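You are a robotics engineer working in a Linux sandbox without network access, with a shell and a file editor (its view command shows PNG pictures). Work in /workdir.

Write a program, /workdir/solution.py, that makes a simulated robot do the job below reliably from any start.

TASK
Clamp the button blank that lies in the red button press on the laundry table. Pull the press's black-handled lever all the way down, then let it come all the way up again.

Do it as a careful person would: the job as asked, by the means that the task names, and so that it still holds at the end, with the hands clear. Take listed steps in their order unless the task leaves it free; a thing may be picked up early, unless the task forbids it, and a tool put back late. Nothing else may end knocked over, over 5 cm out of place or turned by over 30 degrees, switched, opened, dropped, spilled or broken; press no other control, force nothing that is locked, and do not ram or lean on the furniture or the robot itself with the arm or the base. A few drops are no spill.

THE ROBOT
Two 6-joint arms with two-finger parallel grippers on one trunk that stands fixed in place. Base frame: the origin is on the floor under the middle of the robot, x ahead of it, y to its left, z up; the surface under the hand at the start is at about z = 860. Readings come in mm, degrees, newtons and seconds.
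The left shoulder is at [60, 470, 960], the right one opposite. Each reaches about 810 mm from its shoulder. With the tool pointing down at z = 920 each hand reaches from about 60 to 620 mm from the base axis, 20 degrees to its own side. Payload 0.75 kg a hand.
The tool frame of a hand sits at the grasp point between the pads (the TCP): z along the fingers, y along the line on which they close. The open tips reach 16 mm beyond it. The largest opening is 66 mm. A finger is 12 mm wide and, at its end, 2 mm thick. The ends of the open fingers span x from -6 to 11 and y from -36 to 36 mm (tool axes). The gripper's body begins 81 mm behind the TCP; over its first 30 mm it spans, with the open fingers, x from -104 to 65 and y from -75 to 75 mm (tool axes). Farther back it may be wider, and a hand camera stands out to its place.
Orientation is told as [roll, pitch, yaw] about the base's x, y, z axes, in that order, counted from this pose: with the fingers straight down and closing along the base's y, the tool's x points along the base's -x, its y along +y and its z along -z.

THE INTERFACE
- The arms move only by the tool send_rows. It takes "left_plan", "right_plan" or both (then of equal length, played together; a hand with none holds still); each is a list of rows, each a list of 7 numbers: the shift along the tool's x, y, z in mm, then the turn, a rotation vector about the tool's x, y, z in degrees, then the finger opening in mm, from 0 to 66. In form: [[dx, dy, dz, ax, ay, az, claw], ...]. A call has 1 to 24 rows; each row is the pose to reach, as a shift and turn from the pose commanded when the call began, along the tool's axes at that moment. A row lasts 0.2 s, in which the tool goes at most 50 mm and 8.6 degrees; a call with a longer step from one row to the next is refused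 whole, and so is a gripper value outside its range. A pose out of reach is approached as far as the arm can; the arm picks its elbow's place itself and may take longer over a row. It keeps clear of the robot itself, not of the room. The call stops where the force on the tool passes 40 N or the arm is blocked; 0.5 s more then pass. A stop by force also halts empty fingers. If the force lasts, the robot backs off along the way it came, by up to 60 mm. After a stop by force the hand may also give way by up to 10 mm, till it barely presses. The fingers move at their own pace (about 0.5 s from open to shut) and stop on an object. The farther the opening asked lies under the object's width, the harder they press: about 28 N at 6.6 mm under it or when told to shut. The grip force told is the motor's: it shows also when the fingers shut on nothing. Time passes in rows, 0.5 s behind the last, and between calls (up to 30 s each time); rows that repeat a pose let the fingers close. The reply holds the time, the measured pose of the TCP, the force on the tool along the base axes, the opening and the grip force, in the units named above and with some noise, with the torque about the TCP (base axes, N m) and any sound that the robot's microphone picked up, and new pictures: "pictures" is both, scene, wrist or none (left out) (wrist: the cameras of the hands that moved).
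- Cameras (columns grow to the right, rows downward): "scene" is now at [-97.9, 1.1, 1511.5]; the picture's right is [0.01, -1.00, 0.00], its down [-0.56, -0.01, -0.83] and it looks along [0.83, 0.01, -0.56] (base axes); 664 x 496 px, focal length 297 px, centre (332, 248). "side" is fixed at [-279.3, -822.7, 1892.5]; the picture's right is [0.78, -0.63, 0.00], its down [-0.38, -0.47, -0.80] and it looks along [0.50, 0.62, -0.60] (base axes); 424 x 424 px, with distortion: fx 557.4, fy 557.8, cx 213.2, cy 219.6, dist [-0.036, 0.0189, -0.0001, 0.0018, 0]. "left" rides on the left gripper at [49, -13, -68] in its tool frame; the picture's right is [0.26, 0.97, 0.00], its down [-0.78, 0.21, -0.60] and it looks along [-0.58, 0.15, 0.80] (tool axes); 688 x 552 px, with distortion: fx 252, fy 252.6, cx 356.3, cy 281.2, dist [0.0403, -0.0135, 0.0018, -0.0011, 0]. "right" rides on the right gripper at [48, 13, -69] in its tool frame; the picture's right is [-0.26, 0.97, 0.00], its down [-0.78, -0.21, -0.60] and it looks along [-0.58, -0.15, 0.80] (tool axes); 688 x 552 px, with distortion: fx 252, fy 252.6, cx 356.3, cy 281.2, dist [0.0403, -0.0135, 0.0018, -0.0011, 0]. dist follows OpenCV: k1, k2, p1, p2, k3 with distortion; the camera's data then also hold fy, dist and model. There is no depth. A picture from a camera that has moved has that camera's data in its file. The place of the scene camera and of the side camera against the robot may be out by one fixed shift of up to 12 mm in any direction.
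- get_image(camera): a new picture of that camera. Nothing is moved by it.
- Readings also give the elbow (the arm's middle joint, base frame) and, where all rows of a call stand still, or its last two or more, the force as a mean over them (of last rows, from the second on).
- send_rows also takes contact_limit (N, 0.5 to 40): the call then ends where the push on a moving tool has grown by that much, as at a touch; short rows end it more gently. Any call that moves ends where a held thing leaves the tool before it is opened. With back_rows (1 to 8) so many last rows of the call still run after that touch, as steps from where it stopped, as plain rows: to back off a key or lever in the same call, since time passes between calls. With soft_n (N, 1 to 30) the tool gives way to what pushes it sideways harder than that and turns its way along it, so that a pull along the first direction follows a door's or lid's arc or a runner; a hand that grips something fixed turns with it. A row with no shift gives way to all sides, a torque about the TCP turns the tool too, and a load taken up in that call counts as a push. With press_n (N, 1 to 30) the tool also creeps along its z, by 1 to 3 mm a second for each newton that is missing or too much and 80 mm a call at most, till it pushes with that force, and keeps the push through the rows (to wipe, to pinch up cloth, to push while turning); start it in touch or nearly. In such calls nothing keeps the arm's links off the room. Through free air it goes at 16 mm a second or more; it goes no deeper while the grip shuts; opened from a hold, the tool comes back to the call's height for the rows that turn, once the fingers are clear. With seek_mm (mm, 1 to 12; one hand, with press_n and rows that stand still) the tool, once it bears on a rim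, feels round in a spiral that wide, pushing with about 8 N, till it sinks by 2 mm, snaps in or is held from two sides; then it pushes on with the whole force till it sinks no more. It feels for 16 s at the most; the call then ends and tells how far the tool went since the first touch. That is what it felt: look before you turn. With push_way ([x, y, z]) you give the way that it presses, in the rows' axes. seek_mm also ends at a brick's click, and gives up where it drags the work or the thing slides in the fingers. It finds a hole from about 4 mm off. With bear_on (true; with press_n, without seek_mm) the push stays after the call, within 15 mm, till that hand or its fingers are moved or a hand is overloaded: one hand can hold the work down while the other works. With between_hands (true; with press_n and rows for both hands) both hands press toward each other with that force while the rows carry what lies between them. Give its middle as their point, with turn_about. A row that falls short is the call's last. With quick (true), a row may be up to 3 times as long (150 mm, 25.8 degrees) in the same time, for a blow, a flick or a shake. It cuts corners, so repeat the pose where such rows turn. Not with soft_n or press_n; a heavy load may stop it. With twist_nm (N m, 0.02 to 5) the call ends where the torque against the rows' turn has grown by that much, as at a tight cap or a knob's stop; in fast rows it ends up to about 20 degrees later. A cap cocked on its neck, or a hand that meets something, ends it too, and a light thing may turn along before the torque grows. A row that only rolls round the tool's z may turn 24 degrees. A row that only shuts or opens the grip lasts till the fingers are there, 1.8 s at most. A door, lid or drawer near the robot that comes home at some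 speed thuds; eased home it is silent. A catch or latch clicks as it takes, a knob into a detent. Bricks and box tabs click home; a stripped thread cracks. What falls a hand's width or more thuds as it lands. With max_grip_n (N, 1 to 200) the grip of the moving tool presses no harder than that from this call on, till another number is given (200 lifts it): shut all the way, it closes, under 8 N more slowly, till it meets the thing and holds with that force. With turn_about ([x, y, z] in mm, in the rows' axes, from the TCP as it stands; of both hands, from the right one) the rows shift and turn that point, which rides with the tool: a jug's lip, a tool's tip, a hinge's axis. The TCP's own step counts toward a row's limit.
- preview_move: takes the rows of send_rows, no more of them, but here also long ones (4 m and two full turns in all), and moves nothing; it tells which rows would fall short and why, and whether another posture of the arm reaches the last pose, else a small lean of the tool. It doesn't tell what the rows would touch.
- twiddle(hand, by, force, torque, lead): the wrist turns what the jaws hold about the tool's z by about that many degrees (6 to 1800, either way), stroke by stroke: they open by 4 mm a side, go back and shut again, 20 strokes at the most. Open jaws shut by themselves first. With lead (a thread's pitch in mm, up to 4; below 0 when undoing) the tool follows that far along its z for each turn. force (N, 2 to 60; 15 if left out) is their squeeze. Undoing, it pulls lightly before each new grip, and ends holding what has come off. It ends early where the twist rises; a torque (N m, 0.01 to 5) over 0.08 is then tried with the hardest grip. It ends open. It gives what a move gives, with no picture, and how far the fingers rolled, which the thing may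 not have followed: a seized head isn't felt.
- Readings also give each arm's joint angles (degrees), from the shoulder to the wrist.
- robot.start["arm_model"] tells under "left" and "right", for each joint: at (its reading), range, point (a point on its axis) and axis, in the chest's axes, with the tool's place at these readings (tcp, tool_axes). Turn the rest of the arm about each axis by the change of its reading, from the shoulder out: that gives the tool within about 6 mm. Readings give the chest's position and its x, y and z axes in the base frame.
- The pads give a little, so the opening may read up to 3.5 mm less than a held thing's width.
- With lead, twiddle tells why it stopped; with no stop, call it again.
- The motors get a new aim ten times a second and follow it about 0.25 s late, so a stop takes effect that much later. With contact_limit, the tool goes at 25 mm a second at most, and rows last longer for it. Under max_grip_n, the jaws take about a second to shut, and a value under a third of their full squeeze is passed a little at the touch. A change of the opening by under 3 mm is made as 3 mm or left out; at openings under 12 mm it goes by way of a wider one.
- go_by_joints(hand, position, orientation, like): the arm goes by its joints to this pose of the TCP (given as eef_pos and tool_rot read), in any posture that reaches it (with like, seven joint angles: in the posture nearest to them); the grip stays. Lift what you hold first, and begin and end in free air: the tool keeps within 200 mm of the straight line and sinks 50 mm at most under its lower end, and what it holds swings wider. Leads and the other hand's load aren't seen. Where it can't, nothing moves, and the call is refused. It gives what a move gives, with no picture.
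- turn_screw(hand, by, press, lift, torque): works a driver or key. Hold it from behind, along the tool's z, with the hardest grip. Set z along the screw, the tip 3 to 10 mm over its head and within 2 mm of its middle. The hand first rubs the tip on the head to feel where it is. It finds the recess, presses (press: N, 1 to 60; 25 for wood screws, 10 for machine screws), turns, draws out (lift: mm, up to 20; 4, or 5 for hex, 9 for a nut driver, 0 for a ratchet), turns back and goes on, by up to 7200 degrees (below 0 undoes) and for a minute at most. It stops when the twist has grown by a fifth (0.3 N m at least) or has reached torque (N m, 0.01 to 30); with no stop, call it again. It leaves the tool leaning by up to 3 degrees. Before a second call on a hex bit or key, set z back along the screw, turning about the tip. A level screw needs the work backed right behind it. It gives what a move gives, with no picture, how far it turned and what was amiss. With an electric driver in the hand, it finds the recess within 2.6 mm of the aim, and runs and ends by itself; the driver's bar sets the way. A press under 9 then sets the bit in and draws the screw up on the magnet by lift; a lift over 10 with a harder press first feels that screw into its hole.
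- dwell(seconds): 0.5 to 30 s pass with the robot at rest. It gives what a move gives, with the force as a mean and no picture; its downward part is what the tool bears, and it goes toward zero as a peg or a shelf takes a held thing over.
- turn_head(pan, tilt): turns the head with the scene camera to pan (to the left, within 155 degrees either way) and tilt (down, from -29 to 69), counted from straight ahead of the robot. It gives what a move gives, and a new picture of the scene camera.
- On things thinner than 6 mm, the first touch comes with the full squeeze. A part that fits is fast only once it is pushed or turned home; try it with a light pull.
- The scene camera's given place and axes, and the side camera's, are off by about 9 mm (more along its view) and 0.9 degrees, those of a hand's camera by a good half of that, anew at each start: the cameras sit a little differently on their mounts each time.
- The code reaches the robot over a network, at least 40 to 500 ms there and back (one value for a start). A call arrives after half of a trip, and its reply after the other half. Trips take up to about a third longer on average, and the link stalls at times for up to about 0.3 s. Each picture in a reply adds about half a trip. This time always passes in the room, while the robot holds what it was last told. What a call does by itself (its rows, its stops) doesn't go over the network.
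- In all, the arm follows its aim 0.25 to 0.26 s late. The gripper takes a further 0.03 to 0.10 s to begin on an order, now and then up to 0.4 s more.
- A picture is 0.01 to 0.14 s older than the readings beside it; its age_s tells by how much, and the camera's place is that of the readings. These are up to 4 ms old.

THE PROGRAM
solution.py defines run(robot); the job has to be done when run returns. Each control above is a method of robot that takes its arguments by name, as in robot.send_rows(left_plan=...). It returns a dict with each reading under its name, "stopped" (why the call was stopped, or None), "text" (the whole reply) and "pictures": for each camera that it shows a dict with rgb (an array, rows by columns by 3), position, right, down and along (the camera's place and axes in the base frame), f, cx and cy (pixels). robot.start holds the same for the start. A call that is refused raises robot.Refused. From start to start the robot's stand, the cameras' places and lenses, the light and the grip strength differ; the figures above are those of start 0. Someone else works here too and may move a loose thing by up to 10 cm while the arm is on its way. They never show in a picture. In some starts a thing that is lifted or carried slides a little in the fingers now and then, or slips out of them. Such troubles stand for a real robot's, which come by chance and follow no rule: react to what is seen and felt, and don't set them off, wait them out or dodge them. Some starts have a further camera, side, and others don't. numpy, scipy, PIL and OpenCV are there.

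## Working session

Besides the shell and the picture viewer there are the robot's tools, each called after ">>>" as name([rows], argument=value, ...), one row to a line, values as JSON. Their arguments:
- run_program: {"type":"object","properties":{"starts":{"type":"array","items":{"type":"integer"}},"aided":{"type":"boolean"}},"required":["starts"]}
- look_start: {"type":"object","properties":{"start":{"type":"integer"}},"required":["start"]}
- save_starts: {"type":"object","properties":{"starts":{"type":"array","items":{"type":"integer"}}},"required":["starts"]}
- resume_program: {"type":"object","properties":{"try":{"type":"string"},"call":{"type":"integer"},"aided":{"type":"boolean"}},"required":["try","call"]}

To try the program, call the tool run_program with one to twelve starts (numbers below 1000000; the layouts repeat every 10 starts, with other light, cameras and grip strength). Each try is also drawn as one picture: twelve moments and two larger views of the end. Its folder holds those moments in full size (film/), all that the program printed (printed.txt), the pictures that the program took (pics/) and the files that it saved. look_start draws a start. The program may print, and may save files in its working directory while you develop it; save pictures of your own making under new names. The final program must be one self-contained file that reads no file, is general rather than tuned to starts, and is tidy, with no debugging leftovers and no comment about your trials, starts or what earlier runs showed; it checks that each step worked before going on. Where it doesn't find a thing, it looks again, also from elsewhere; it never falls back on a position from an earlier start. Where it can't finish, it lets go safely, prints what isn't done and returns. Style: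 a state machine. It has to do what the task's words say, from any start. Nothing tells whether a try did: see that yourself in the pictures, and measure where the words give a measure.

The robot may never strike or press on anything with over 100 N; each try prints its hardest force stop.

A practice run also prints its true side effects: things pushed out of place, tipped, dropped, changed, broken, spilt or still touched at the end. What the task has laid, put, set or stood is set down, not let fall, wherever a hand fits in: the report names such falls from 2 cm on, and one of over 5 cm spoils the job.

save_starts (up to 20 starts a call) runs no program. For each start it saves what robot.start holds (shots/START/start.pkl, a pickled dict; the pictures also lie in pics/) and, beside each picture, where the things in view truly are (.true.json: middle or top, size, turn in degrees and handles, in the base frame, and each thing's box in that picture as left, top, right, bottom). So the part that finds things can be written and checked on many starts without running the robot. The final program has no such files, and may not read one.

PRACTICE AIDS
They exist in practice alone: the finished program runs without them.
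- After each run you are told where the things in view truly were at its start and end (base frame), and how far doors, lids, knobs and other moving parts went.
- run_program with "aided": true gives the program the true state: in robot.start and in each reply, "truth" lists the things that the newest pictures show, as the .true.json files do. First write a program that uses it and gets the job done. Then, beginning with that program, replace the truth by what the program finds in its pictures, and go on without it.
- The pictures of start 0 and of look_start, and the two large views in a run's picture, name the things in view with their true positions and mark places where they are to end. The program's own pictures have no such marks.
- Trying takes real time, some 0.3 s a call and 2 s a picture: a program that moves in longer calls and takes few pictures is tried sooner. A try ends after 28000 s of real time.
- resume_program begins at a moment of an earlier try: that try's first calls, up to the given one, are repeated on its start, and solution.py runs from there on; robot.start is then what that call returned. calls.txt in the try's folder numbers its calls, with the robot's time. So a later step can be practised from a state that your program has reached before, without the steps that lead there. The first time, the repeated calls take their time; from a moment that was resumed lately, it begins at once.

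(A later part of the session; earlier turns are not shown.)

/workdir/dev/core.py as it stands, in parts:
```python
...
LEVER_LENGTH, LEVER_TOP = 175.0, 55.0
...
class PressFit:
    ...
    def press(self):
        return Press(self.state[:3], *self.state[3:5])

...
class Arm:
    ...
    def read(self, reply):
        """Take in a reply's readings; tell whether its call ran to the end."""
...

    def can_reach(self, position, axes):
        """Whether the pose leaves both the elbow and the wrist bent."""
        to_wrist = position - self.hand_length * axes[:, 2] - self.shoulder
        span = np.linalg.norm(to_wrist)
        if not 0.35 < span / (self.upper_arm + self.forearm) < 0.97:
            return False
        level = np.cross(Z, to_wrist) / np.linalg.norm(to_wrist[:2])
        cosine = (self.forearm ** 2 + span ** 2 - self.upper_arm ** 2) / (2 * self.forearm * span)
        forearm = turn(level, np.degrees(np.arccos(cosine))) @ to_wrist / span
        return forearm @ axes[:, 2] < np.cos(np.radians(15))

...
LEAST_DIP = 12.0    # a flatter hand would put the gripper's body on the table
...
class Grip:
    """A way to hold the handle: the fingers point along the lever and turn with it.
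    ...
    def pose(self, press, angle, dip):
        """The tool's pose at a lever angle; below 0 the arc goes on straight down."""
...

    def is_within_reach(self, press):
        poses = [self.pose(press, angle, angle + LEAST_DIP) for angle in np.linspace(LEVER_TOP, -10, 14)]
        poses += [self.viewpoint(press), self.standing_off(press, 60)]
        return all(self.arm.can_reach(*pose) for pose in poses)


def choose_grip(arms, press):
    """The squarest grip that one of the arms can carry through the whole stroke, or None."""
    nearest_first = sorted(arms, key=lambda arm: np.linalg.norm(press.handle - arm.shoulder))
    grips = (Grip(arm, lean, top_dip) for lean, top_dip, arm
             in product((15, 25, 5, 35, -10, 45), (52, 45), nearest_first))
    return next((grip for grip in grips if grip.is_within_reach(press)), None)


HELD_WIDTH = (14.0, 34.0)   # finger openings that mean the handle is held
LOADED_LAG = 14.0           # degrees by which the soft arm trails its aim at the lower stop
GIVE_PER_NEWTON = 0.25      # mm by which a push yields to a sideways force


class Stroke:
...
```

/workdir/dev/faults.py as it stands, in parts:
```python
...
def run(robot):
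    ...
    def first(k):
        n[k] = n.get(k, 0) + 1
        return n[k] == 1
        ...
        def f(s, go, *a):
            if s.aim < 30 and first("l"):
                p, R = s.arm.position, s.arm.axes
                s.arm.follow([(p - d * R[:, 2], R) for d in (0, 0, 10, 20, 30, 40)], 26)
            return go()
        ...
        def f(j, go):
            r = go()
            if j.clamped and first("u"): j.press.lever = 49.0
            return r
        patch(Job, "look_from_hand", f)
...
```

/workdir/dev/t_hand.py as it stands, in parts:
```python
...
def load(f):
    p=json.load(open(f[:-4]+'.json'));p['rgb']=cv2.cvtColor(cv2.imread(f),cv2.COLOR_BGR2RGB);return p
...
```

```bash
cd /workdir && python dev/an3.py 012_start11 | grep -v "^step_back\|^withdraw\|^take_pos\|^approach\|look" | cut -c1-150; python dev/sum.py 012_start1 012_start3 012_start7 012_start41 | cut -c1-200
```

```text
012_start11 right

grasp       11.9 (-55.0, [585.0, -10.0]) [ 483.4   -8.7 1082.1] dip 51.7 F [-11.2 -15.3  -0.7] 19 Ty -0.13 w 22.1  
pull        14.5 (-44.2, [585.0, -10.0]) [ 460.3   -8.4 1057.9] dip 50.5 F [15.2 19.7 14.2] 29 Ty 0.12 w 20.4   aim 41.4 felt 44.3 0.0 0.0
pull        17.1 (-32.9, [585.0, -10.0]) [ 438.6   -7.4 1033.6] dip 43.5 F [19.5 23.3 15.2] 34 Ty -0.48 w 21.3   aim 27.4 felt 33.4 0.0 0.0
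pull        20.1 (-38.9, [584.0, -10.0]) [ 447.    -8.3 1044.3] dip 41.5 F [4.  3.6 3. ] 6 Ty 0.24 w 27.8  
pull        22.9 (-22.9, [584.0, -10.0]) [ 423.1   -6.3 1007.1] dip 28.4 F [ 8.1  5.3 16.2] 19 Ty 0.24 w 20.2   aim 13.4 felt 23.2 0.0 0.0
pull        25.3 (-13.5, [584.0, -10.0]) [414.9  -3.  980. ] dip 17.4 F [-7.1 -5.2 24.3] 26 Ty 0.29 w 20.1   aim 0.0 felt 13.8 0.0 0.0
press_home  26.5 (-11.9, [584.0, -10.0]) [413.7  -2.7 975.5] dip 15.8 F [-2.6  1.  23.8] 24 Ty 0.34 w 20.0   aim -1.5 felt 12.2 -1.8 -1.3
press_home  27.7 (-10.3, [584.0, -10.0]) [412.5  -2.3 970.7] dip 14.1 F [-5.5 -2.  24. ] 25 Ty 0.38 w 20.0   aim -3.0 felt 10.6 -2.4 -1.1
press_home  28.9 (-8.6, [584.0, -10.0]) [411.5  -2.  965.9] dip 12.6 F [-3.4 -2.1 23.6] 24 Ty 0.33 w 20.0   aim -4.5 felt 8.9 -3.8 -1.6
press_home  30.1 (-7.2, [584.0, -10.0]) [410.8  -1.8 961.9] dip 11.2 F [-4.4 -0.6 25.1] 25 Ty 0.42 w 20.0   aim -6.0 felt 7.6 -4.6 -2.1
press_home  31.3 (-5.7, [584.0, -10.0]) [410.3  -1.6 957.4] dip 9.6 F [-3.4  0.3 24.9] 25 Ty 0.42 w 20.0   aim -7.5 felt 6.1 -5.8 -2.2
press_home  32.5 (-4.2, [584.0, -10.0]) [409.5  -1.3 953. ] dip 7.9 F [-3.9  1.9 24.1] 24 Ty 0.43 w 20.0   aim -9.0 felt 4.6 -6.6 -2.1
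press_home  33.7 (-2.7, [584.0, -10.0]) [409.   -1.2 948.3] dip 6.5 F [-2.9 -1.2 25.1] 25 Ty 0.4 w 20.0 thud  aim -10.5 felt 3.1 -7.6 -1.7
press_home  34.9 (-1.1, [584.0, -10.0]) [408.6  -1.  943.6] dip 4.8 F [-2.2 -5.2 24.6] 25 Ty 0.49 w 20.0   aim -12.0 felt 1.5 -8.3 -2.0
press_home  36.1 (0.0, [584.0, -10.0]) [408.6  -0.8 940.4] dip 3.2 F [-1.   2.8 24.8] 25 Ty 0.53 w 20.0   aim -13.5 felt 0.4 -8.8 -3.3
press_home  37.3 (0.0, [584.0, -10.0]) [408.6  -0.7 940.5] dip 2.3 F [-2.1 -4.2 29.3] 30 Ty 0.65 w 19.9   aim -15.0 felt 0.5 -9.1 -2.6
press_home  38.5 (0.0, [584.0, -10.0]) [408.7  -0.6 940.5] dip 1.8 F [-4.4 -4.5 31.6] 32 Ty 0.64 w 19.9   aim -16.5 felt 0.5 -9.6 -3.6
ease_up     41.3 (-7.5, [582.0, -9.0]) [409.1  -4.9 963.5] dip 4.3 F [12.2 21.7 10.8] 27 Ty -0.03 w 19.5   aim 0.5 felt 8.0 -9.6 -3.6
ease_up     46.9 (-51.8, [574.0, -11.0]) [ 470.7  -14.3 1069.8] dip 46.7 F [ -9.5 -23.   -9.3] 27 Ty -0.07 w 19.5  
ease_up     48.1 (-53.3, [574.0, -11.0]) [ 474.5  -14.1 1072.4] dip 46.8 F [ -9.6 -23.2 -10.3] 27 Ty -0.05 w 19.4   aim 50.0 felt 51.1 0.0 0.0
let_go      52.4 (-55.0, [574.0, -11.0]) [ 474.9  -14.9 1071.9] dip 46.9 F [-3.1 -6.  -3.5] 8 Ty 0.0 w 66.0  
let_go      54.0 (-55.0, [574.0, -11.0]) [ 472.9    1.8 1085.3] dip 52.2 F [-17.6 -23.3 -11.6] 31 Ty -0.32 w 66.0  
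012_start1     r looks 5/5 sup 1.00 0.95 cert 0.98 F appr 27 pull 32 push 31 up 30 dip 6.4 tilt 0.8 aim -16.5 felt 0.9 travel [ 1.5  0.5  0.  -0. ] w 20.3-21.5 top 55.2 slid 7
012_start10    l looks 4/4 sup 0.96 0.97 cert 0.96 F appr 21 pull 28 push 28 up 23 dip 7.9 tilt 3.7 aim -15.0 felt -2.1 travel [1.5 1.6 0.3 0.1] w 20.2-21.6 top 55.5 slid 6
012_start11    r looks 4/4 sup 1.00 0.85 cert 0.99 F appr 27 pull 34 push 32 up 31 dip 1.8 tilt 2.4 aim -16.5 felt 0.5 travel [ 1.6  1.1 -0.  -0. ] w 19.4-27.8 top 55.4 slid 12
012_start31    r looks 4/4 sup 1.00 0.92 cert 0.94 F appr 28 pull 34 push 33 up 29 dip 6.3 tilt 2.2 aim -16.5 felt 0.2 travel [ 1.3  1.5  0.8 -0. ] w 20.3-21.4 top 55.3 slid 7
012_start34    r looks 7/7 sup 0.96 0.93 cert 0.97 F appr 24 pull 26 push 28 up 25 dip 7.3 tilt -1.8 aim -15.0 felt 1.0 travel [ 1.2  1.8 -0.  -0. ] w 20.1-20.4 top 55.1 slid 5
012_start37    r looks 4/4 sup 1.00 0.88 cert 0.99 F appr 29 pull 24 push 27 up 28 dip 7.3 tilt -0.5 aim -15.0 felt -1.5 travel [1.8 1.2 0.3 0. ] w 20.1-20.7 top 54.8 slid 3
012_start7     l looks 6/6 sup 0.98 0.92 cert 0.96 F appr 29 pull 35 push 35 up 32 dip 6.2 tilt 1.5 aim -21.0 felt -0.5 travel [ 0.5  0.4 -0.   0. ] w 19.9-20.3 top 55.3 slid 8
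012_start41    r looks 6/6 sup 0.83 0.90 cert 0.99 F appr 28 pull 33 push 30 up 30 dip 6.7 tilt 2.1 aim -16.5 felt 0.9 travel [ 1.2  1.6 -0.  -0. ] w 20.5-20.8 top 53.8 slid 3
```

```bash
cd /workdir && python - <<'E'
s=open('dev/core.py').read()
def rep(a,b):
    global s
    assert s.count(a)==1,a
    s=s.replace(a,b)
rep('''    def can_reach(self, position, axes):
        """Whether the pose leaves both the elbow and the wrist bent."""
''','''    def can_reach(self, position, axes, stretch):
        """Whether the pose leaves the wrist bent, and the arm within this share of its length."""
''')
rep("/ (self.upper_arm + self.forearm) < 0.97:","/ (self.upper_arm + self.forearm) < stretch:")
rep('''    def is_within_reach(self, press):
        poses = [self.pose(press, angle, angle + LEAST_DIP) for angle in np.linspace(LEVER_TOP, -10, 14)]
''','''    def is_within_reach(self, press, stretch):
        angles = np.linspace(LEVER_TOP, -10, 14)
        poses = [self.pose(press, angle, angle + LEAST_DIP) for angle in angles]
''')
rep("self.arm.can_reach(*pose) for","self.arm.can_reach(*pose, stretch) for")
rep('''    """The squarest grip that one of the arms can carry through the whole stroke, or None."""
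    nearest_first = sorted(arms, key=lambda arm: np.linalg.norm(press.handle - arm.shoulder))
    grips = (Grip(arm, lean, top_dip) for lean, top_dip, arm
             in product((15, 25, 5, 35, -10, 45), (52, 45), nearest_first))
    return next((grip for grip in grips if grip.is_within_reach(press)), None)
''','''    """The squarest grip that one of the arms can carry through the whole stroke, or None.

    A well bent elbow comes first: in a straight arm the joints' friction reads as a large force.
    """
    nearest_first = sorted(arms, key=lambda arm: np.linalg.norm(press.handle - arm.shoulder))
    options = product((0.93, 0.975), (52, 45), (15, 25, 5, 35, -10), nearest_first)
    for stretch, top_dip, lean, arm in options:
        grip = Grip(arm, lean, top_dip)
        if grip.is_within_reach(press, stretch):
            return grip
    return None
''')
open('dev/core.py','w').write(s)
f=open('dev/faults.py').read()
f=f.replace("for d in (0, 0, 10, 20, 30, 40)], 26)","for d in (0, 0, 20, 40, 60, 80, 80)], 40)")
f=f.replace('''            if j.clamped and first("u"): j.press.lever = 49.0
''','''            if j.clamped and first("u"): j.press.lever = 50.4
''')
open('dev/faults.py','w').write(f)
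E
python dev/t_geom.py | tail -n 36 | cut -c1-120; cat dev/core.py dev/logwrap.py > solution.py
```

```text
[535, 40] (0, 0) l l15 d52 e0.0 m38 j12 | l l15 d52 e0.0 m24 j36 | r l15 d52 e0.0 m36 j26
[535, 40] (20, 0) l l15 d52 e0.0 m37 j12 | l l5 d52 e0.0 m40 j21 | l l35 d52 e0.0 m29 j11
[535, 40] (0, 20) l l15 d52 e0.0 m40 j12 | l l5 d52 e0.0 m40 j21 | l l25 d52 e0.0 m28 j8
[535, 40] (0, -20) l l15 d52 e0.0 m36 j11 | l l15 d52 e0.0 m27 j32 | r l15 d52 e0.0 m33 j27
[535, 40] (100, 0) l l25 d45 e0.0 m35 j23 | l l35 d52 e92.5 m0 j24 | l l35 d52 e0.0 m24 j12
[535, 40] (-100, 0) l l15 d52 e0.0 m40 j9 | l l15 d52 e0.0 m38 j20 | r l15 d52 e0.0 m44 j17
[535, 40] (0, 100) l l15 d52 e0.0 m46 j15 | l l5 d52 e0.0 m28 j29 | l l15 d52 e0.0 m35 j8
[535, 40] (0, -100) r l15 d52 e0.0 m40 j12 | r l25 d52 e0.0 m28 j8 | r l5 d52 e0.0 m40 j21
[535, 40] (70, 70) l l15 d52 e0.0 m42 j17 | l l25 d52 e101.5 m0 j34 | l l25 d52 e0.0 m32 j11
[535, 40] (70, -70) r l25 d52 e0.0 m36 j21 | r l35 d45 e0.0 m25 j12 | r l5 d52 e0.0 m35 j25
[535, 40] (-70, 70) l l15 d52 e0.0 m47 j11 | l l5 d52 e0.0 m31 j18 | l l15 d52 e0.0 m33 j7
[535, 40] (-70, -70) r l15 d52 e0.0 m38 j10 | l l15 d52 e0.0 m44 j19 | r l15 d52 e0.0 m39 j23
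[585, -10] (0, 0) r l25 d52 e0.0 m35 j18 | l l5 d45 e0.0 m39 j21 | r l5 d52 e0.0 m41 j22
[585, -10] (20, 0) l l35 d52 e0.0 m31 j33 | l l35 d52 e89.9 m0 j31 | r l35 d52 e92.8 m0 j29
[585, -10] (0, 20) l l25 d52 e0.0 m35 j18 | l l5 d52 e0.0 m41 j22 | r l5 d45 e0.0 m39 j21
[585, -10] (0, -20) r l25 d52 e0.0 m37 j20 | r l35 d52 e0.0 m26 j11 | r l5 d52 e0.0 m38 j23
[585, -10] (100, 0) NONE | NONE | r l35 d45 e78.8 m0 j21
[585, -10] (-100, 0) r l15 d52 e0.0 m36 j10 | l l15 d52 e0.0 m39 j23 | r l15 d52 e0.0 m37 j24
[585, -10] (0, 100) l l15 d52 e0.0 m41 j15 | l l5 d52 e0.0 m28 j30 | l l25 d52 e0.0 m30 j10
[585, -10] (0, -100) r l15 d52 e0.0 m43 j16 | r l15 d52 e0.0 m29 j8 | r l5 d52 e0.0 m24 j33
[585, -10] (70, 70) l l25 d45 e0.0 m35 j27 | l l35 d52 e92.0 m0 j21 | l l35 d52 e0.0 m26 j14
[585, -10] (70, -70) r l25 d52 e0.0 m31 j30 | r l35 d45 e0.0 m28 j15 | r l35 d52 e94.5 m0 j20
[585, -10] (-70, 70) l l15 d52 e0.0 m41 j11 | l l15 d52 e0.0 m25 j36 | r l15 d52 e0.0 m39 j22
[585, -10] (-70, -70) r l15 d52 e0.0 m43 j12 | r l15 d52 e0.0 m27 j7 | r l5 d52 e0.0 m40 j21
[535, -10] (0, 0) r l15 d52 e0.0 m34 j11 | l l15 d52 e0.0 m32 j28 | r l15 d52 e0.0 m29 j30
[535, -10] (20, 0) r l15 d52 e0.0 m34 j12 | l l15 d52 e0.0 m29 j32 | r l15 d52 e0.0 m26 j34
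[535, -10] (0, 20) l l15 d52 e0.0 m34 j11 | l l15 d52 e0.0 m29 j30 | r l15 d52 e0.0 m31 j28
[535, -10] (0, -20) r l15 d52 e0.0 m37 j11 | l l15 d52 e0.0 m34 j26 | r l15 d52 e0.0 m26 j34
[535, -10] (100, 0) r l25 d52 e0.0 m32 j21 | l l35 d45 e85.1 m0 j26 | r l35 d45 e88.2 m0 j26
[535, -10] (-100, 0) r l15 d52 e0.0 m36 j9 | l l15 d52 e0.0 m47 j18 | r l15 d52 e0.0 m45 j19
[535, -10] (0, 100) l l15 d52 e0.0 m43 j13 | l l5 d52 e0.0 m36 j23 | l l15 d52 e0.0 m28 j7
[535, -10] (0, -100) r l15 d52 e0.0 m45 j14 | r l15 d52 e0.0 m31 j7 | r l5 d52 e0.0 m33 j25
[535, -10] (70, 70) l l15 d52 e0.0 m37 j15 | l l5 d52 e0.0 m30 j29 | l l35 d52 e0.0 m29 j13
[535, -10] (70, -70) r l15 d52 e0.0 m39 j16 | r l25 d52 e0.0 m28 j10 | r l5 d52 e0.0 m27 j32
[535, -10] (-70, 70) l l15 d52 e0.0 m42 j10 | l l15 d52 e0.0 m35 j26 | l l15 d52 e0.0 m25 j6
[535, -10] (-70, -70) r l15 d52 e0.0 m44 j10 | r l15 d52 e0.0 m28 j6 | r l15 d52 e0.0 m32 j28
```

>>> run_program(starts=[11,31,7,41,17,21], aided=true)

```text
start 11: the program ran to its end; ended at 61 s after 32 calls; force stops 0; side effects: none; picture: runs/013_start11/film.png
truly, at the start (base frame, mm): button press lever middle [519.0, -10.0, 1026.0], turned to -55.0 degrees (shut -55.0, open 0.0)
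truly, at the end (base frame, mm): button press lever middle [515.0, -11.0, 1026.0], turned to -55.0 degrees (shut -55.0, open 0.0)
truly, parts that move: button press lever turns from -55 (shut) to 0 (open) degrees: -55 at the start, -55 to 0 on the way, -55 at the end; bobbin winder slider slides from 0 (shut) to 30 (open) mm: 0 at the start, 0 to 0 on the way, 0 at the end; sewing machine handwheel turns from 0 (shut) to 360 (open) degrees: 0 at the start, 0 to 0 on the way, 0 at the end
Done: the blank is clamped and the lever is all the way up again.

start 31: the program ran to its end; ended at 60 s after 32 calls; force stops 0; side effects: none; picture: runs/013_start31/film.png
truly, at the start (base frame, mm): button press lever middle [519.0, -10.0, 1026.0], turned to -55.0 degrees (shut -55.0, open 0.0)
truly, at the end (base frame, mm): button press lever middle [512.0, -13.0, 1026.0], turned to -55.0 degrees (shut -55.0, open 0.0)
truly, parts that move: button press lever turns from -55 (shut) to 0 (open) degrees: -55 at the start, -55 to 0 on the way, -55 at the end; bobbin winder slider slides from 0 (shut) to 30 (open) mm: 0 at the start, 0 to 0 on the way, 0 at the end; sewing machine handwheel turns from 0 (shut) to 360 (open) degrees: 0 at the start, 0 to 0 on the way, 0 at the end
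Done: the blank is clamped and the lever is all the way up again.

start 7: the program ran to its end; ended at 60 s after 33 calls; force stops 0; side effects: none; picture: runs/013_start7/film.png
truly, at the start (base frame, mm): button press lever middle [519.0, -10.0, 1026.0], turned to -55.0 degrees (shut -55.0, open 0.0)
truly, at the end (base frame, mm): button press lever middle [514.0, -9.0, 1026.0], turned to -55.0 degrees (shut -55.0, open 0.0)
truly, parts that move: button press lever turns from -55 (shut) to 0 (open) degrees: -55 at the start, -55 to 0 on the way, -55 at the end; bobbin winder slider slides from 0 (shut) to 30 (open) mm: 0 at the start, 0 to 0 on the way, 0 at the end; sewing machine handwheel turns from 0 (shut) to 360 (open) degrees: 0 at the start, 0 to 0 on the way, 0 at the end; ultrasonic start button slides from 0 (shut) to 4 (open) mm: -0 at the start, -0 to -0 on the way, -0 at the end
Done: the blank is clamped and the lever is all the way up again.

start 41: the program ran to its end; ended at 62 s after 31 calls; force stops 0; side effects: none; picture: runs/013_start41/film.png
truly, at the start (base frame, mm): button press lever middle [519.0, -10.0, 1026.0], turned to -55.0 degrees (shut -55.0, open 0.0)
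truly, at the end (base frame, mm): button press lever middle [514.0, -12.0, 1026.0], turned to -55.0 degrees (shut -55.0, open 0.0)
truly, parts that move: button press lever turns from -55 (shut) to 0 (open) degrees: -55 at the start, -55 to 0 on the way, -55 at the end; bobbin winder slider slides from 0 (shut) to 30 (open) mm: 0 at the start, 0 to 0 on the way, 0 at the end; sewing machine handwheel turns from 0 (shut) to 360 (open) degrees: 0 at the start, 0 to 0 on the way, 0 at the end
Done: the blank is clamped and the lever is all the way up again.

start 17: the program ran to its end; ended at 57 s after 33 calls; force stops 0; side effects: none; picture: runs/013_start17/film.png
truly, at the start (base frame, mm): button press lever middle [519.0, -10.0, 1026.0], turned to -55.0 degrees (shut -55.0, open 0.0)
truly, at the end (base frame, mm): button press lever middle [510.0, -10.0, 1026.0], turned to -55.0 degrees (shut -55.0, open 0.0)
truly, parts that move: button press lever turns from -55 (shut) to 0 (open) degrees: -55 at the start, -55 to 0 on the way, -55 at the end; bobbin winder slider slides from 0 (shut) to 30 (open) mm: 0 at the start, 0 to 0 on the way, 0 at the end; sewing machine handwheel turns from 0 (shut) to 360 (open) degrees: 0 at the start, 0 to 0 on the way, 0 at the end
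Done: the blank is clamped and the lever is all the way up again.

start 21: the program ran to its end; ended at 57 s after 31 calls; force stops 0; side effects: none; picture: runs/013_start21/film.png
truly, at the start (base frame, mm): button press lever middle [519.0, -10.0, 1026.0], turned to -55.0 degrees (shut -55.0, open 0.0)
truly, at the end (base frame, mm): button press lever middle [514.0, -14.0, 1026.0], turned to -55.0 degrees (shut -55.0, open 0.0)
truly, parts that move: button press lever turns from -55 (shut) to 0 (open) degrees: -55 at the start, -55 to 0 on the way, -55 at the end; bobbin winder slider slides from 0 (shut) to 30 (open) mm: 0 at the start, 0 to 0 on the way, 0 at the end; sewing machine handwheel turns from 0 (shut) to 360 (open) degrees: 0 at the start, 0 to 0 on the way, 0 at the end
Done: the blank is clamped and the lever is all the way up again.
```

```bash
cd /workdir && python dev/sum.py 013 | cut -c1-200; python dev/an3.py 013_start31 013_start7 | grep "^pull\|^grasp\|^013" | cut -c1-150; python - <<'E'
import pickle
for r in ('013_start31','013_start7','013_start11'):
    L=pickle.load(open(f'runs/{r}/log.pkl','rb'));h=[e[2] for e in L if e[0]=='look'][0]
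    print(r,[e[3]['orientation'] for e in L if e[0]=='call' and e[2]=='go_by_joints'][0])
    for e in L:
        if e[0]=='call' and e[1] in('grasp','pull'): print('  ',e[4][h+'_joint angles'])
E
```

```text
013_start11    r looks 4/4 sup 1.00 0.88 cert 0.96 F appr 23 pull 31 push 34 up 26 dip 5.3 tilt 1.8 aim -18.0 felt 0.6 travel [1.3 0.6 0.3 0. ] w 20.5-21.4 top 54.9 slid 6
013_start17    r looks 4/4 sup 1.00 0.85 cert 0.98 F appr 22 pull 29 push 35 up 25 dip 5.3 tilt -0.7 aim -19.5 felt -1.7 travel [0.9 0.4 0.4 0. ] w 20.0-20.5 top 55.2 slid 9
013_start21    r looks 4/4 sup 1.00 0.88 cert 0.95 F appr 24 pull 30 push 29 up 26 dip 6.3 tilt 1.2 aim -16.5 felt 0.6 travel [ 1.4  1.2 -0.   0. ] w 20.5-21.6 top 54.9 slid 8
013_start31    r looks 4/4 sup 1.00 0.85 cert 0.99 F appr 23 pull 33 push 32 up 25 dip 5.0 tilt 1.8 aim -18.0 felt 0.2 travel [ 1.7  0.9  0.3 -0. ] w 20.7-21.1 top 54.7 slid 8
013_start41    r looks 4/4 sup 1.00 0.90 cert 0.98 F appr 23 pull 31 push 32 up 25 dip 5.8 tilt 1.5 aim -16.5 felt 1.2 travel [ 1.6  1.4 -0.   0. ] w 20.5-20.8 top 54.9 slid 5
013_start7     l looks 4/4 sup 0.96 0.78 cert 0.96 F appr 23 pull 31 push 32 up 27 dip 3.8 tilt 1.2 aim -19.5 felt -0.3 travel [1.  0.4 0.  0. ] w 19.9-20.3 top 54.9 slid 6
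013_start31 right
grasp       12.8 (-55.0, [585.0, -10.0]) [ 482.9   -5.  1079.8] dip 51.9 F [-13.6 -15.5  -1.7] 21 Ty -0.48 w 22.2  
pull        15.3 (-43.6, [585.0, -10.0]) [ 458.1   -4.6 1055.2] dip 50.9 F [20.  22.2 12.1] 32 Ty -0.07 w 20.7   aim 40.6 felt 43.0 0.0 0.0
pull        17.9 (-33.4, [583.0, -10.0]) [ 436.5   -5.  1032.4] dip 43.4 F [19.  22.8 13.8] 33 Ty -0.39 w 21.1   aim 26.6 felt 32.5 0.0 0.0
pull        20.5 (-23.8, [582.0, -10.0]) [ 419.7   -4.6 1008.5] dip 31.6 F [12.5 13.  15.3] 24 Ty -0.15 w 21.1   aim 12.6 felt 23.1 0.0 0.0
pull        22.9 (-14.8, [582.0, -10.0]) [409.9  -2.  983.7] dip 21.1 F [-4.4 -4.6 24.7] 26 Ty 0.23 w 21.1   aim 0.0 felt 14.5 0.0 0.0
013_start7 left
grasp       12.5 (-55.0, [585.0, -10.0]) [ 484.3  -10.6 1076.2] dip 51.6 F [-7.3  9.1  0.4] 12 Ty -0.12 w 20.7  
pull        14.9 (-44.3, [585.0, -10.0]) [ 460.3  -10.7 1053.6] dip 50.0 F [ 17.3 -15.9  10.6] 26 Ty 0.0 w 19.9   aim 40.7 felt 43.6 0.0 0.0
pull        17.4 (-34.4, [584.0, -10.0]) [ 439.8  -10.7 1031.6] dip 42.4 F [ 18.7 -21.   12.9] 31 Ty -0.63 w 20.3   aim 26.7 felt 33.6 0.0 0.0
pull        19.9 (-24.6, [583.0, -10.0]) [ 423.4  -11.8 1006.1] dip 31.3 F [11.  -6.2 13.2] 18 Ty -0.18 w 20.3   aim 12.7 felt 23.6 0.0 0.0
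pull        22.2 (-15.1, [584.0, -10.0]) [413.9 -14.6 979.6] dip 20.4 F [-1.1  4.  23.2] 24 Ty 0.06 w 20.3   aim 0.0 felt 14.4 0.0 0.0
013_start31 [-40.76309057488395, -19.452650069783424, 106.0314305774615]
   [50.5, 27.5, 0.0, 58.2, -11.3, 50.7, -45.5]
   [52.9, 23.3, 0.0, 70.0, -15.9, 42.9, -39.7]
   [56.6, 19.5, 0.0, 83.7, -34.2, 31.1, -24.8]
   [60.6, 18.8, 0.0, 95.6, -77.0, 25.9, 16.0]
   [63.6, 22.3, 0.0, 101.7, -108.4, 34.0, 45.9]
013_start7 [40.76309057488396, -19.452650069783424, -105.68007004001556]
   [48.7, 26.8, 0.0, 62.4, -0.8, 40.9, -53.0]
   [51.1, 23.0, 0.0, 73.4, -5.3, 32.6, -47.9]
   [54.3, 19.9, 0.0, 85.8, -25.2, 19.4, -32.5]
   [58.3, 20.0, 0.0, 96.0, -90.1, 16.3, 29.1]
   [60.9, 23.7, 0.0, 102.1, -128.2, 28.0, 63.7]
013_start11 [-40.76309057488394, -19.452650069783413, 104.9303198477799]
   [50.6, 27.2, 0.0, 58.4, -12.1, 51.2, -44.6]
   [53.0, 23.2, 0.0, 70.1, -16.9, 43.2, -38.2]
   [56.6, 19.7, 0.0, 83.5, -34.9, 31.8, -23.6]
   [60.7, 19.4, 0.0, 94.5, -75.4, 27.2, 14.8]
   [63.8, 22.9, 0.0, 101.0, -107.3, 34.7, 44.7]
```

```bash
cd /workdir && wc -l dev/core.py && sed -n 1,330p dev/core.py
```

```text
729 dev/core.py
"""Clamp the button blank in the red button press.

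The press is found by fitting its shape to the camera pictures. One hand grips
the black handle, follows the lever's arc down until the lever stalls on its
stop, eases it up again, lets go and checks that the lever stands at the top.
Units are millimetres, degrees and newtons, in the robot's base frame.
"""
from dataclasses import dataclass, replace
from enum import Enum, auto
from itertools import product

import cv2
import numpy as np
from scipy.ndimage import map_coordinates
from scipy.optimize import least_squares
from scipy.spatial.transform import Rotation

X, Y, Z = np.eye(3)
TABLE_Z = 860.0


def turn(axis, degrees):
    return Rotation.from_rotvec(np.multiply(axis, degrees), degrees=True).as_matrix()


def rotation_vector(matrix):
    return Rotation.from_matrix(matrix).as_rotvec(degrees=True)


# ------------------------------------------------------------------ the press
# Its frame stands on the table under the hinge, with x from the handle towards
# the hinge and y along the hinge. The lever's angle is 0 at its lower stop.

HINGE = np.array([0.0, 0.0, 77.0])
LEVER_LENGTH, LEVER_TOP = 175.0, 55.0
PLATE_X, PLATE_HALF, PLATE_HEIGHT = -60.0, (85.0, 50.0), 18.0
DIE_X, BLANK_HEIGHT, BLANK_RADIUS = -85.0, 34.5, 13.0


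def box(middle, half, rounding=2.0):
    """Surface points of a box with rounded edges."""
    ball = np.array([d for d in product((-1, 0, 1), repeat=3) if any(d)], float)
    ball *= rounding / np.linalg.norm(ball, axis=1, keepdims=True)
    corners = np.array(list(product((-1, 1), repeat=3))) * (np.array(half) - rounding)
    return (corners[:, None] + ball).reshape(-1, 3) + middle


def cylinder(middle, axis, radius, half, rounding=0.0):
    """Surface points of a cylinder whose axis is square to x."""
    angles = np.linspace(0, 2 * np.pi, 24, endpoint=False)[:, None]
    ring = np.cos(angles) * X + np.sin(angles) * np.cross(axis, X)
    profile = ((radius, half - rounding), (radius - rounding, half))
    return np.vstack([ring * r + end * h * axis for r, h in profile for end in (-1, 1)]) + middle


@dataclass
class Part:
    """A convex piece of the press; its outline is lost where it meets `hidden_by`."""
    colour: str
    on_lever: bool
    points: np.ndarray
    hidden_by: tuple = ()


PARTS = {
    "plate": Part("red", False,
                  box((PLATE_X, 0, PLATE_HEIGHT / 2), (*PLATE_HALF, PLATE_HEIGHT / 2), 4.0),
                  ("post", "bar", "punch", "handle")),
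    "post": Part("red", False, box((0, 0, 42), (18, 16, 26)), ("plate", "bar", "punch", "handle")),
    "blank": Part("blue", False, cylinder((DIE_X, 0, BLANK_HEIGHT), Z, BLANK_RADIUS, 0),
                  ("bar", "punch", "handle")),
    "bar": Part("red", True, box((-85, 0, 0), (85, 7.3, 7.3)), ("plate", "post", "punch", "handle")),
    "punch": Part("steel", True, cylinder((DIE_X, 0, -24), Z, 11, 18)),
    "handle": Part("black", True, cylinder((-LEVER_LENGTH, 0, 0), Y, 11.3, 34.3, 2.3)),
}


@dataclass
class Press:
    """Where the press stands, and how far its lever is raised."""
    origin: np.ndarray
    yaw: float
    lever: float = LEVER_TOP

    @property
    def axes(self):
        return turn(Z, self.yaw)

    @property
    def handle(self):
        return self.place(-LEVER_LENGTH * X, on_lever=True)

    def place(self, points, on_lever=False):
        if on_lever:
            points = points @ turn(Y, self.lever).T + HINGE
        return points @ self.axes.T + self.origin

    def lever_angle(self, handle):
        """The lever's angle when its handle is at this point."""
        x, _, z = (handle - self.origin) @ self.axes - HINGE
        return np.degrees(np.arctan2(z, -x))


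# --------------------------------------------------------------------- seeing

# Pixels by which a patch in each colour map ends short of the true outline.
EDGE_INSET = {"red": 1.1, "blue": 0.1, "black": 0.3}
# The outline of an open finger's end from its hand camera, in tool axes.
FINGER_OUTLINE = np.array([[13.3, 50.0, -14.0], [8.3, 33.2, 16.0],
                           [-1.4, 33.0, 15.4], [-12.9, 36.1, -14.6]])


class View:
    """A picture with its camera model and maps of the press's colours."""

    def __init__(self, picture):
        self.position = np.array(picture["position"], float)
        self.axes = np.array([picture["right"], picture["down"], picture["along"]], float)
        self.focal = np.array([picture["f"], picture.get("fy", picture["f"])], float)
        self.centre = np.array([picture["cx"], picture["cy"]], float) - 0.5
        self.distortion = picture.get("dist", np.zeros(5))
        r, g, b = cv2.split(cv2.GaussianBlur(picture["rgb"].astype(np.float32), (0, 0), 0.7))
        self.maps = {
            "red": np.clip((r - g - np.maximum(g - b, 0)) / (r + g + 20) / 0.3, 0, 1),
            "blue": np.clip((b - r) / (b + r + 20) / 0.25, 0, 1),
            "black": -np.log(np.maximum(np.maximum(r, g), b) + 30) / 0.6,
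        }

    def project(self, points):
        local = (points - self.position) @ self.axes.T
        flat = np.clip(local[..., :2] / np.maximum(local[..., 2:], 1), -2, 2)
        x, y = flat[..., 0], flat[..., 1]
        k1, k2, p1, p2, k3 = self.distortion
        r2 = np.minimum(x * x + y * y, 3.5)
        radial = 1 + r2 * (k1 + r2 * (k2 + r2 * k3))
        u = x * radial + 2 * p1 * x * y + p2 * (r2 + 2 * x * x)
        v = y * radial + 2 * p2 * x * y + p1 * (r2 + 2 * y * y)
        return np.stack([u, v], -1) * self.focal + self.centre

    def sample(self, colour, pixels):
        """Strength of a colour at these pixels; NaN outside the picture."""
        rows_columns = np.moveaxis(pixels[..., ::-1], -1, 0)
        return map_coordinates(self.maps[colour], rows_columns, order=1, cval=np.nan)

    def darkness_within(self, pixels, outward, gap):
        """How much darker it is just inside an outline than just outside (0 to 1)."""
        inside = self.sample("black", pixels - gap * outward)
        outside = self.sample("black", pixels + gap * outward)
        return np.clip(np.nan_to_num(inside - outside), 0, 1).mean(-1)

    def edges(self, colour, pixels, outward, reach):
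        """Where the colour ends along each normal, and how clearly (0 to 1)."""
        steps = np.arange(-reach - 2, reach + 2.1, 0.5)
        line = self.sample(colour, pixels[:, None] + steps[:, None] * outward[:, None])
        drop = np.nan_to_num(line[:, :-8] + line[:, 2:-6] - line[:, 6:-2] - line[:, 8:]) / 2
        steps = steps[4:-4]
        peak = (drop * (1 - 0.4 * (steps / reach) ** 2)).argmax(1)
        weight = np.maximum(drop, 0) ** 4 * (np.abs(steps - steps[peak, None]) <= 2) + 1e-12
        offsets = weight @ steps / weight.sum(1) + EDGE_INSET[colour]
        return pixels + offsets[:, None] * outward, np.clip(drop[np.arange(len(peak)), peak], 0, 1)


def mount_error(view, tcp, axes):
    """How far a hand camera sits from its given place (tool axes), and how surely (0 to 1).

    It is the shift that brings the outlines of the open fingers onto the picture.
    """
    pieces = zip(FINGER_OUTLINE, FINGER_OUTLINE[1:])
    finger = np.vstack([np.linspace(start, end, 10)[1:-1] for start, end in pieces])
    onward = np.repeat(np.diff(FINGER_OUTLINE, axis=0), 8, axis=0) / 20
    points = np.vstack([finger, finger * (1, -1, 1)])
    onward = np.vstack([onward, onward * (-1, 1, -1)])
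    sides = view.project((points + onward) @ axes.T + tcp) - view.project(points @ axes.T + tcp)
    outward = sides[:, ::-1] * (-1, 1) / np.linalg.norm(sides, axis=1, keepdims=True)
    grid = np.indices((13, 13, 13)).reshape(3, -1).T - 6
    best = np.zeros(3)
    for step, gap in ((2.5, 6.0), (1.0, 3.0), (0.4, 1.5)):
        shifts = best + step * grid
        pixels = view.project((points - shifts[:, None]) @ axes.T + tcp)
        score = view.darkness_within(pixels, outward, gap) - (shifts ** 2).sum(1) / 5000
        best = shifts[score.argmax()]
    return best, score.max()


def search_table(view, cell=4.0):
    """Rough pose of the best match to a red plate with a blue blank on it, or None."""
    xs, ys = np.meshgrid(np.arange(200, 900, cell), np.arange(-700, 700, cell), indexing="ij")

    def from_above(colour, height):
        points = np.stack([xs, ys, np.full_like(xs, TABLE_Z + height)], -1)
        return np.nan_to_num(view.sample(colour, view.project(points)))

    red, blue = from_above("red", PLATE_HEIGHT), from_above("blue", BLANK_HEIGHT)
    span = np.arange(-32, 33) * cell
    offsets = np.stack(np.meshgrid(span, span, indexing="ij"), -1)
    best_score, best = 0.4, None
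    for yaw in range(-180, 180, 5):
        local = offsets @ turn(Z, yaw)[:2, :2]
        beyond = (np.abs(local) - PLATE_HALF).max(-1)
        plate, rim = beyond < 0, (beyond > 6) & (beyond < 26)
        blank = np.linalg.norm(local - (DIE_X - PLATE_X, 0), axis=-1) < BLANK_RADIUS
        score = cv2.filter2D(red, -1, plate / plate.sum() - rim / rim.sum())
        score *= 1 + cv2.filter2D(blue, -1, blank / blank.sum())
        peak = np.unravel_index(score.argmax(), score.shape)
        if score[peak] > best_score:
            middle = np.array([xs[peak], ys[peak], TABLE_Z])
            best_score, best = score[peak], Press(middle - PLATE_X * turn(Z, yaw) @ X, yaw)
    return best


class PressFit:
    """Fits the outlines of the press's parts to a picture.

    The unknowns are the press's origin, its yaw, its lever's angle, and how far
    the camera is tilted about `anchor` from the way it is said to look.
    """

    def __init__(self, view, guess, anchor, tilt_spread):
        self.view, self.anchor = view, anchor
        self.prior = np.array([*guess.origin[:2], TABLE_Z, guess.yaw, guess.lever, 0, 0])
        self.spread = np.array([100, 100, 8, 30, 2, tilt_spread, tilt_spread])
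        self.state = self.prior.copy()
        self.matches = {}
        pixels_per_mm = view.focal[0] / np.linalg.norm(guess.origin - view.position)
        for reach in (16, 10, 6):
            self.improve(("plate", "blank"), reach * pixels_per_mm)
        self.improve(("plate", "blank", "handle"), 6 * pixels_per_mm,
                     self.handle_offset(pixels_per_mm))
        for reach in (7, 5, 4):
            self.improve(("plate", "blank", "post", "bar", "handle"), reach * pixels_per_mm)

    @property
    def press(self):
        return Press(self.state[:3], *self.state[3:5])

    def shows(self, *names):
        return all(self.support(name) > 0.6 for name in names)

    def support(self, name):
        """The share of a part's outline that lies on an edge of its colour."""
        if name not in self.matches:
            return 0.0
        clarity = self.matches[name][-1]
        return np.mean((np.abs(self.misses(self.state, name)) < 2) & (clarity > 0.2))

    def project(self, state, name, points):
        placed = Press(state[:3], *state[3:5]).place(points, PARTS[name].on_lever)
        return self.view.project((placed - self.anchor) @ turn((*state[5:], 0), 1) + self.anchor)

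    def silhouette(self, name):
        """The corners of a part's outline, as model points and as pixels."""
        points = PARTS[name].points
        pixels = self.project(self.state, name, points).astype(np.float32)
        hull = cv2.convexHull(pixels, returnPoints=False)[:, 0]
        return points[hull], pixels[hull]

    def outline(self, name):
        """Model points along the visible outline of a part, their pixels and outward normals."""
        corners, polygon = self.silhouette(name)
        sides = np.roll(polygon, -1, axis=0) - polygon
        lengths = np.linalg.norm(sides, axis=1) + 1e-6
        ends = np.append(0, np.cumsum(lengths))
        marks = np.linspace(0, ends[-1], 22 if name == "blank" else 62)[1:-1]
        side = np.searchsorted(ends, marks) - 1
        share = ((marks - ends[side]) / lengths[side])[:, None]
        points = corners[side] * (1 - share) + np.roll(corners, -1, axis=0)[side] * share
        pixels = self.project(self.state, name, points)
        outward = sides[side, ::-1] * (1, -1) / lengths[side, None]
        visible = np.isfinite(self.view.sample("red", pixels))
        for other in PARTS[name].hidden_by:
            cover = self.silhouette(other)[1]
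            visible &= [cv2.pointPolygonTest(cover, tuple(p), True) < -1.5 for p in pixels]
        return points[visible], pixels[visible], outward[visible]

    def handle_offset(self, pixels_per_mm):
        """The shift in the picture that puts the handle's outline round a dark patch."""
        _, pixels, outward = self.outline("handle")
        if not len(pixels):
            return np.zeros(2)
        grid = np.indices((61, 61)).reshape(2, -1).T - 30
        shifts = 2.5 * pixels_per_mm * grid
        score = self.view.darkness_within(pixels + shifts[:, None], outward, 6 * pixels_per_mm)
        return shifts[(score - (grid ** 2).sum(1) / 6000).argmax()]

    def misses(self, state, name):
        points, outward, found, _ = self.matches[name]
        return ((self.project(state, name, points) - found) * outward).sum(1)

    def improve(self, names, reach, handle_offset=0.0):
        """Match the outlines to edges within `reach` pixels and move the model onto them."""
        reach = max(2, round(reach))
        self.matches = {}
        for name in names:
            points, pixels, outward = self.outline(name)
            if len(points) >= 5:
                start = pixels + (handle_offset if name == "handle" else 0.0)
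                edges = self.view.edges(PARTS[name].colour, start, outward, reach)
                self.matches[name] = (points, outward, *edges)
        tolerance = 0.3 * (reach + np.linalg.norm(handle_offset))

        def residuals(state):
            terms = [(state - self.prior) / self.spread]
            for name, (*_, clarity) in self.matches.items():
                miss = self.misses(state, name)
                terms.append(0.5 * clarity * miss / (1 + (miss / tolerance) ** 2) ** 0.4)
            return np.concatenate(terms)

        self.state = least_squares(residuals, self.state, x_scale="jac", max_nfev=15).x


def find_press(view, anchor, tilt_spread, expected=None):
    """The fit of the press to a picture, or None if the picture doesn't show it."""
    def guesses():
        if expected is not None:
            yield expected
        rough = search_table(view)
        if rough is not None:
            yield rough
            yield Press(rough.place(2 * PLATE_X * X), rough.yaw - np.copysign(180, rough.yaw))

    without_blank = None
    for guess in guesses():
        fit = PressFit(view, guess, anchor, tilt_spread)
        if fit.shows("plate", "handle", "blank"):
            return fit
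        if without_blank is None and fit.shows("plate", "handle"):
            without_blank = fit
    return without_blank
```

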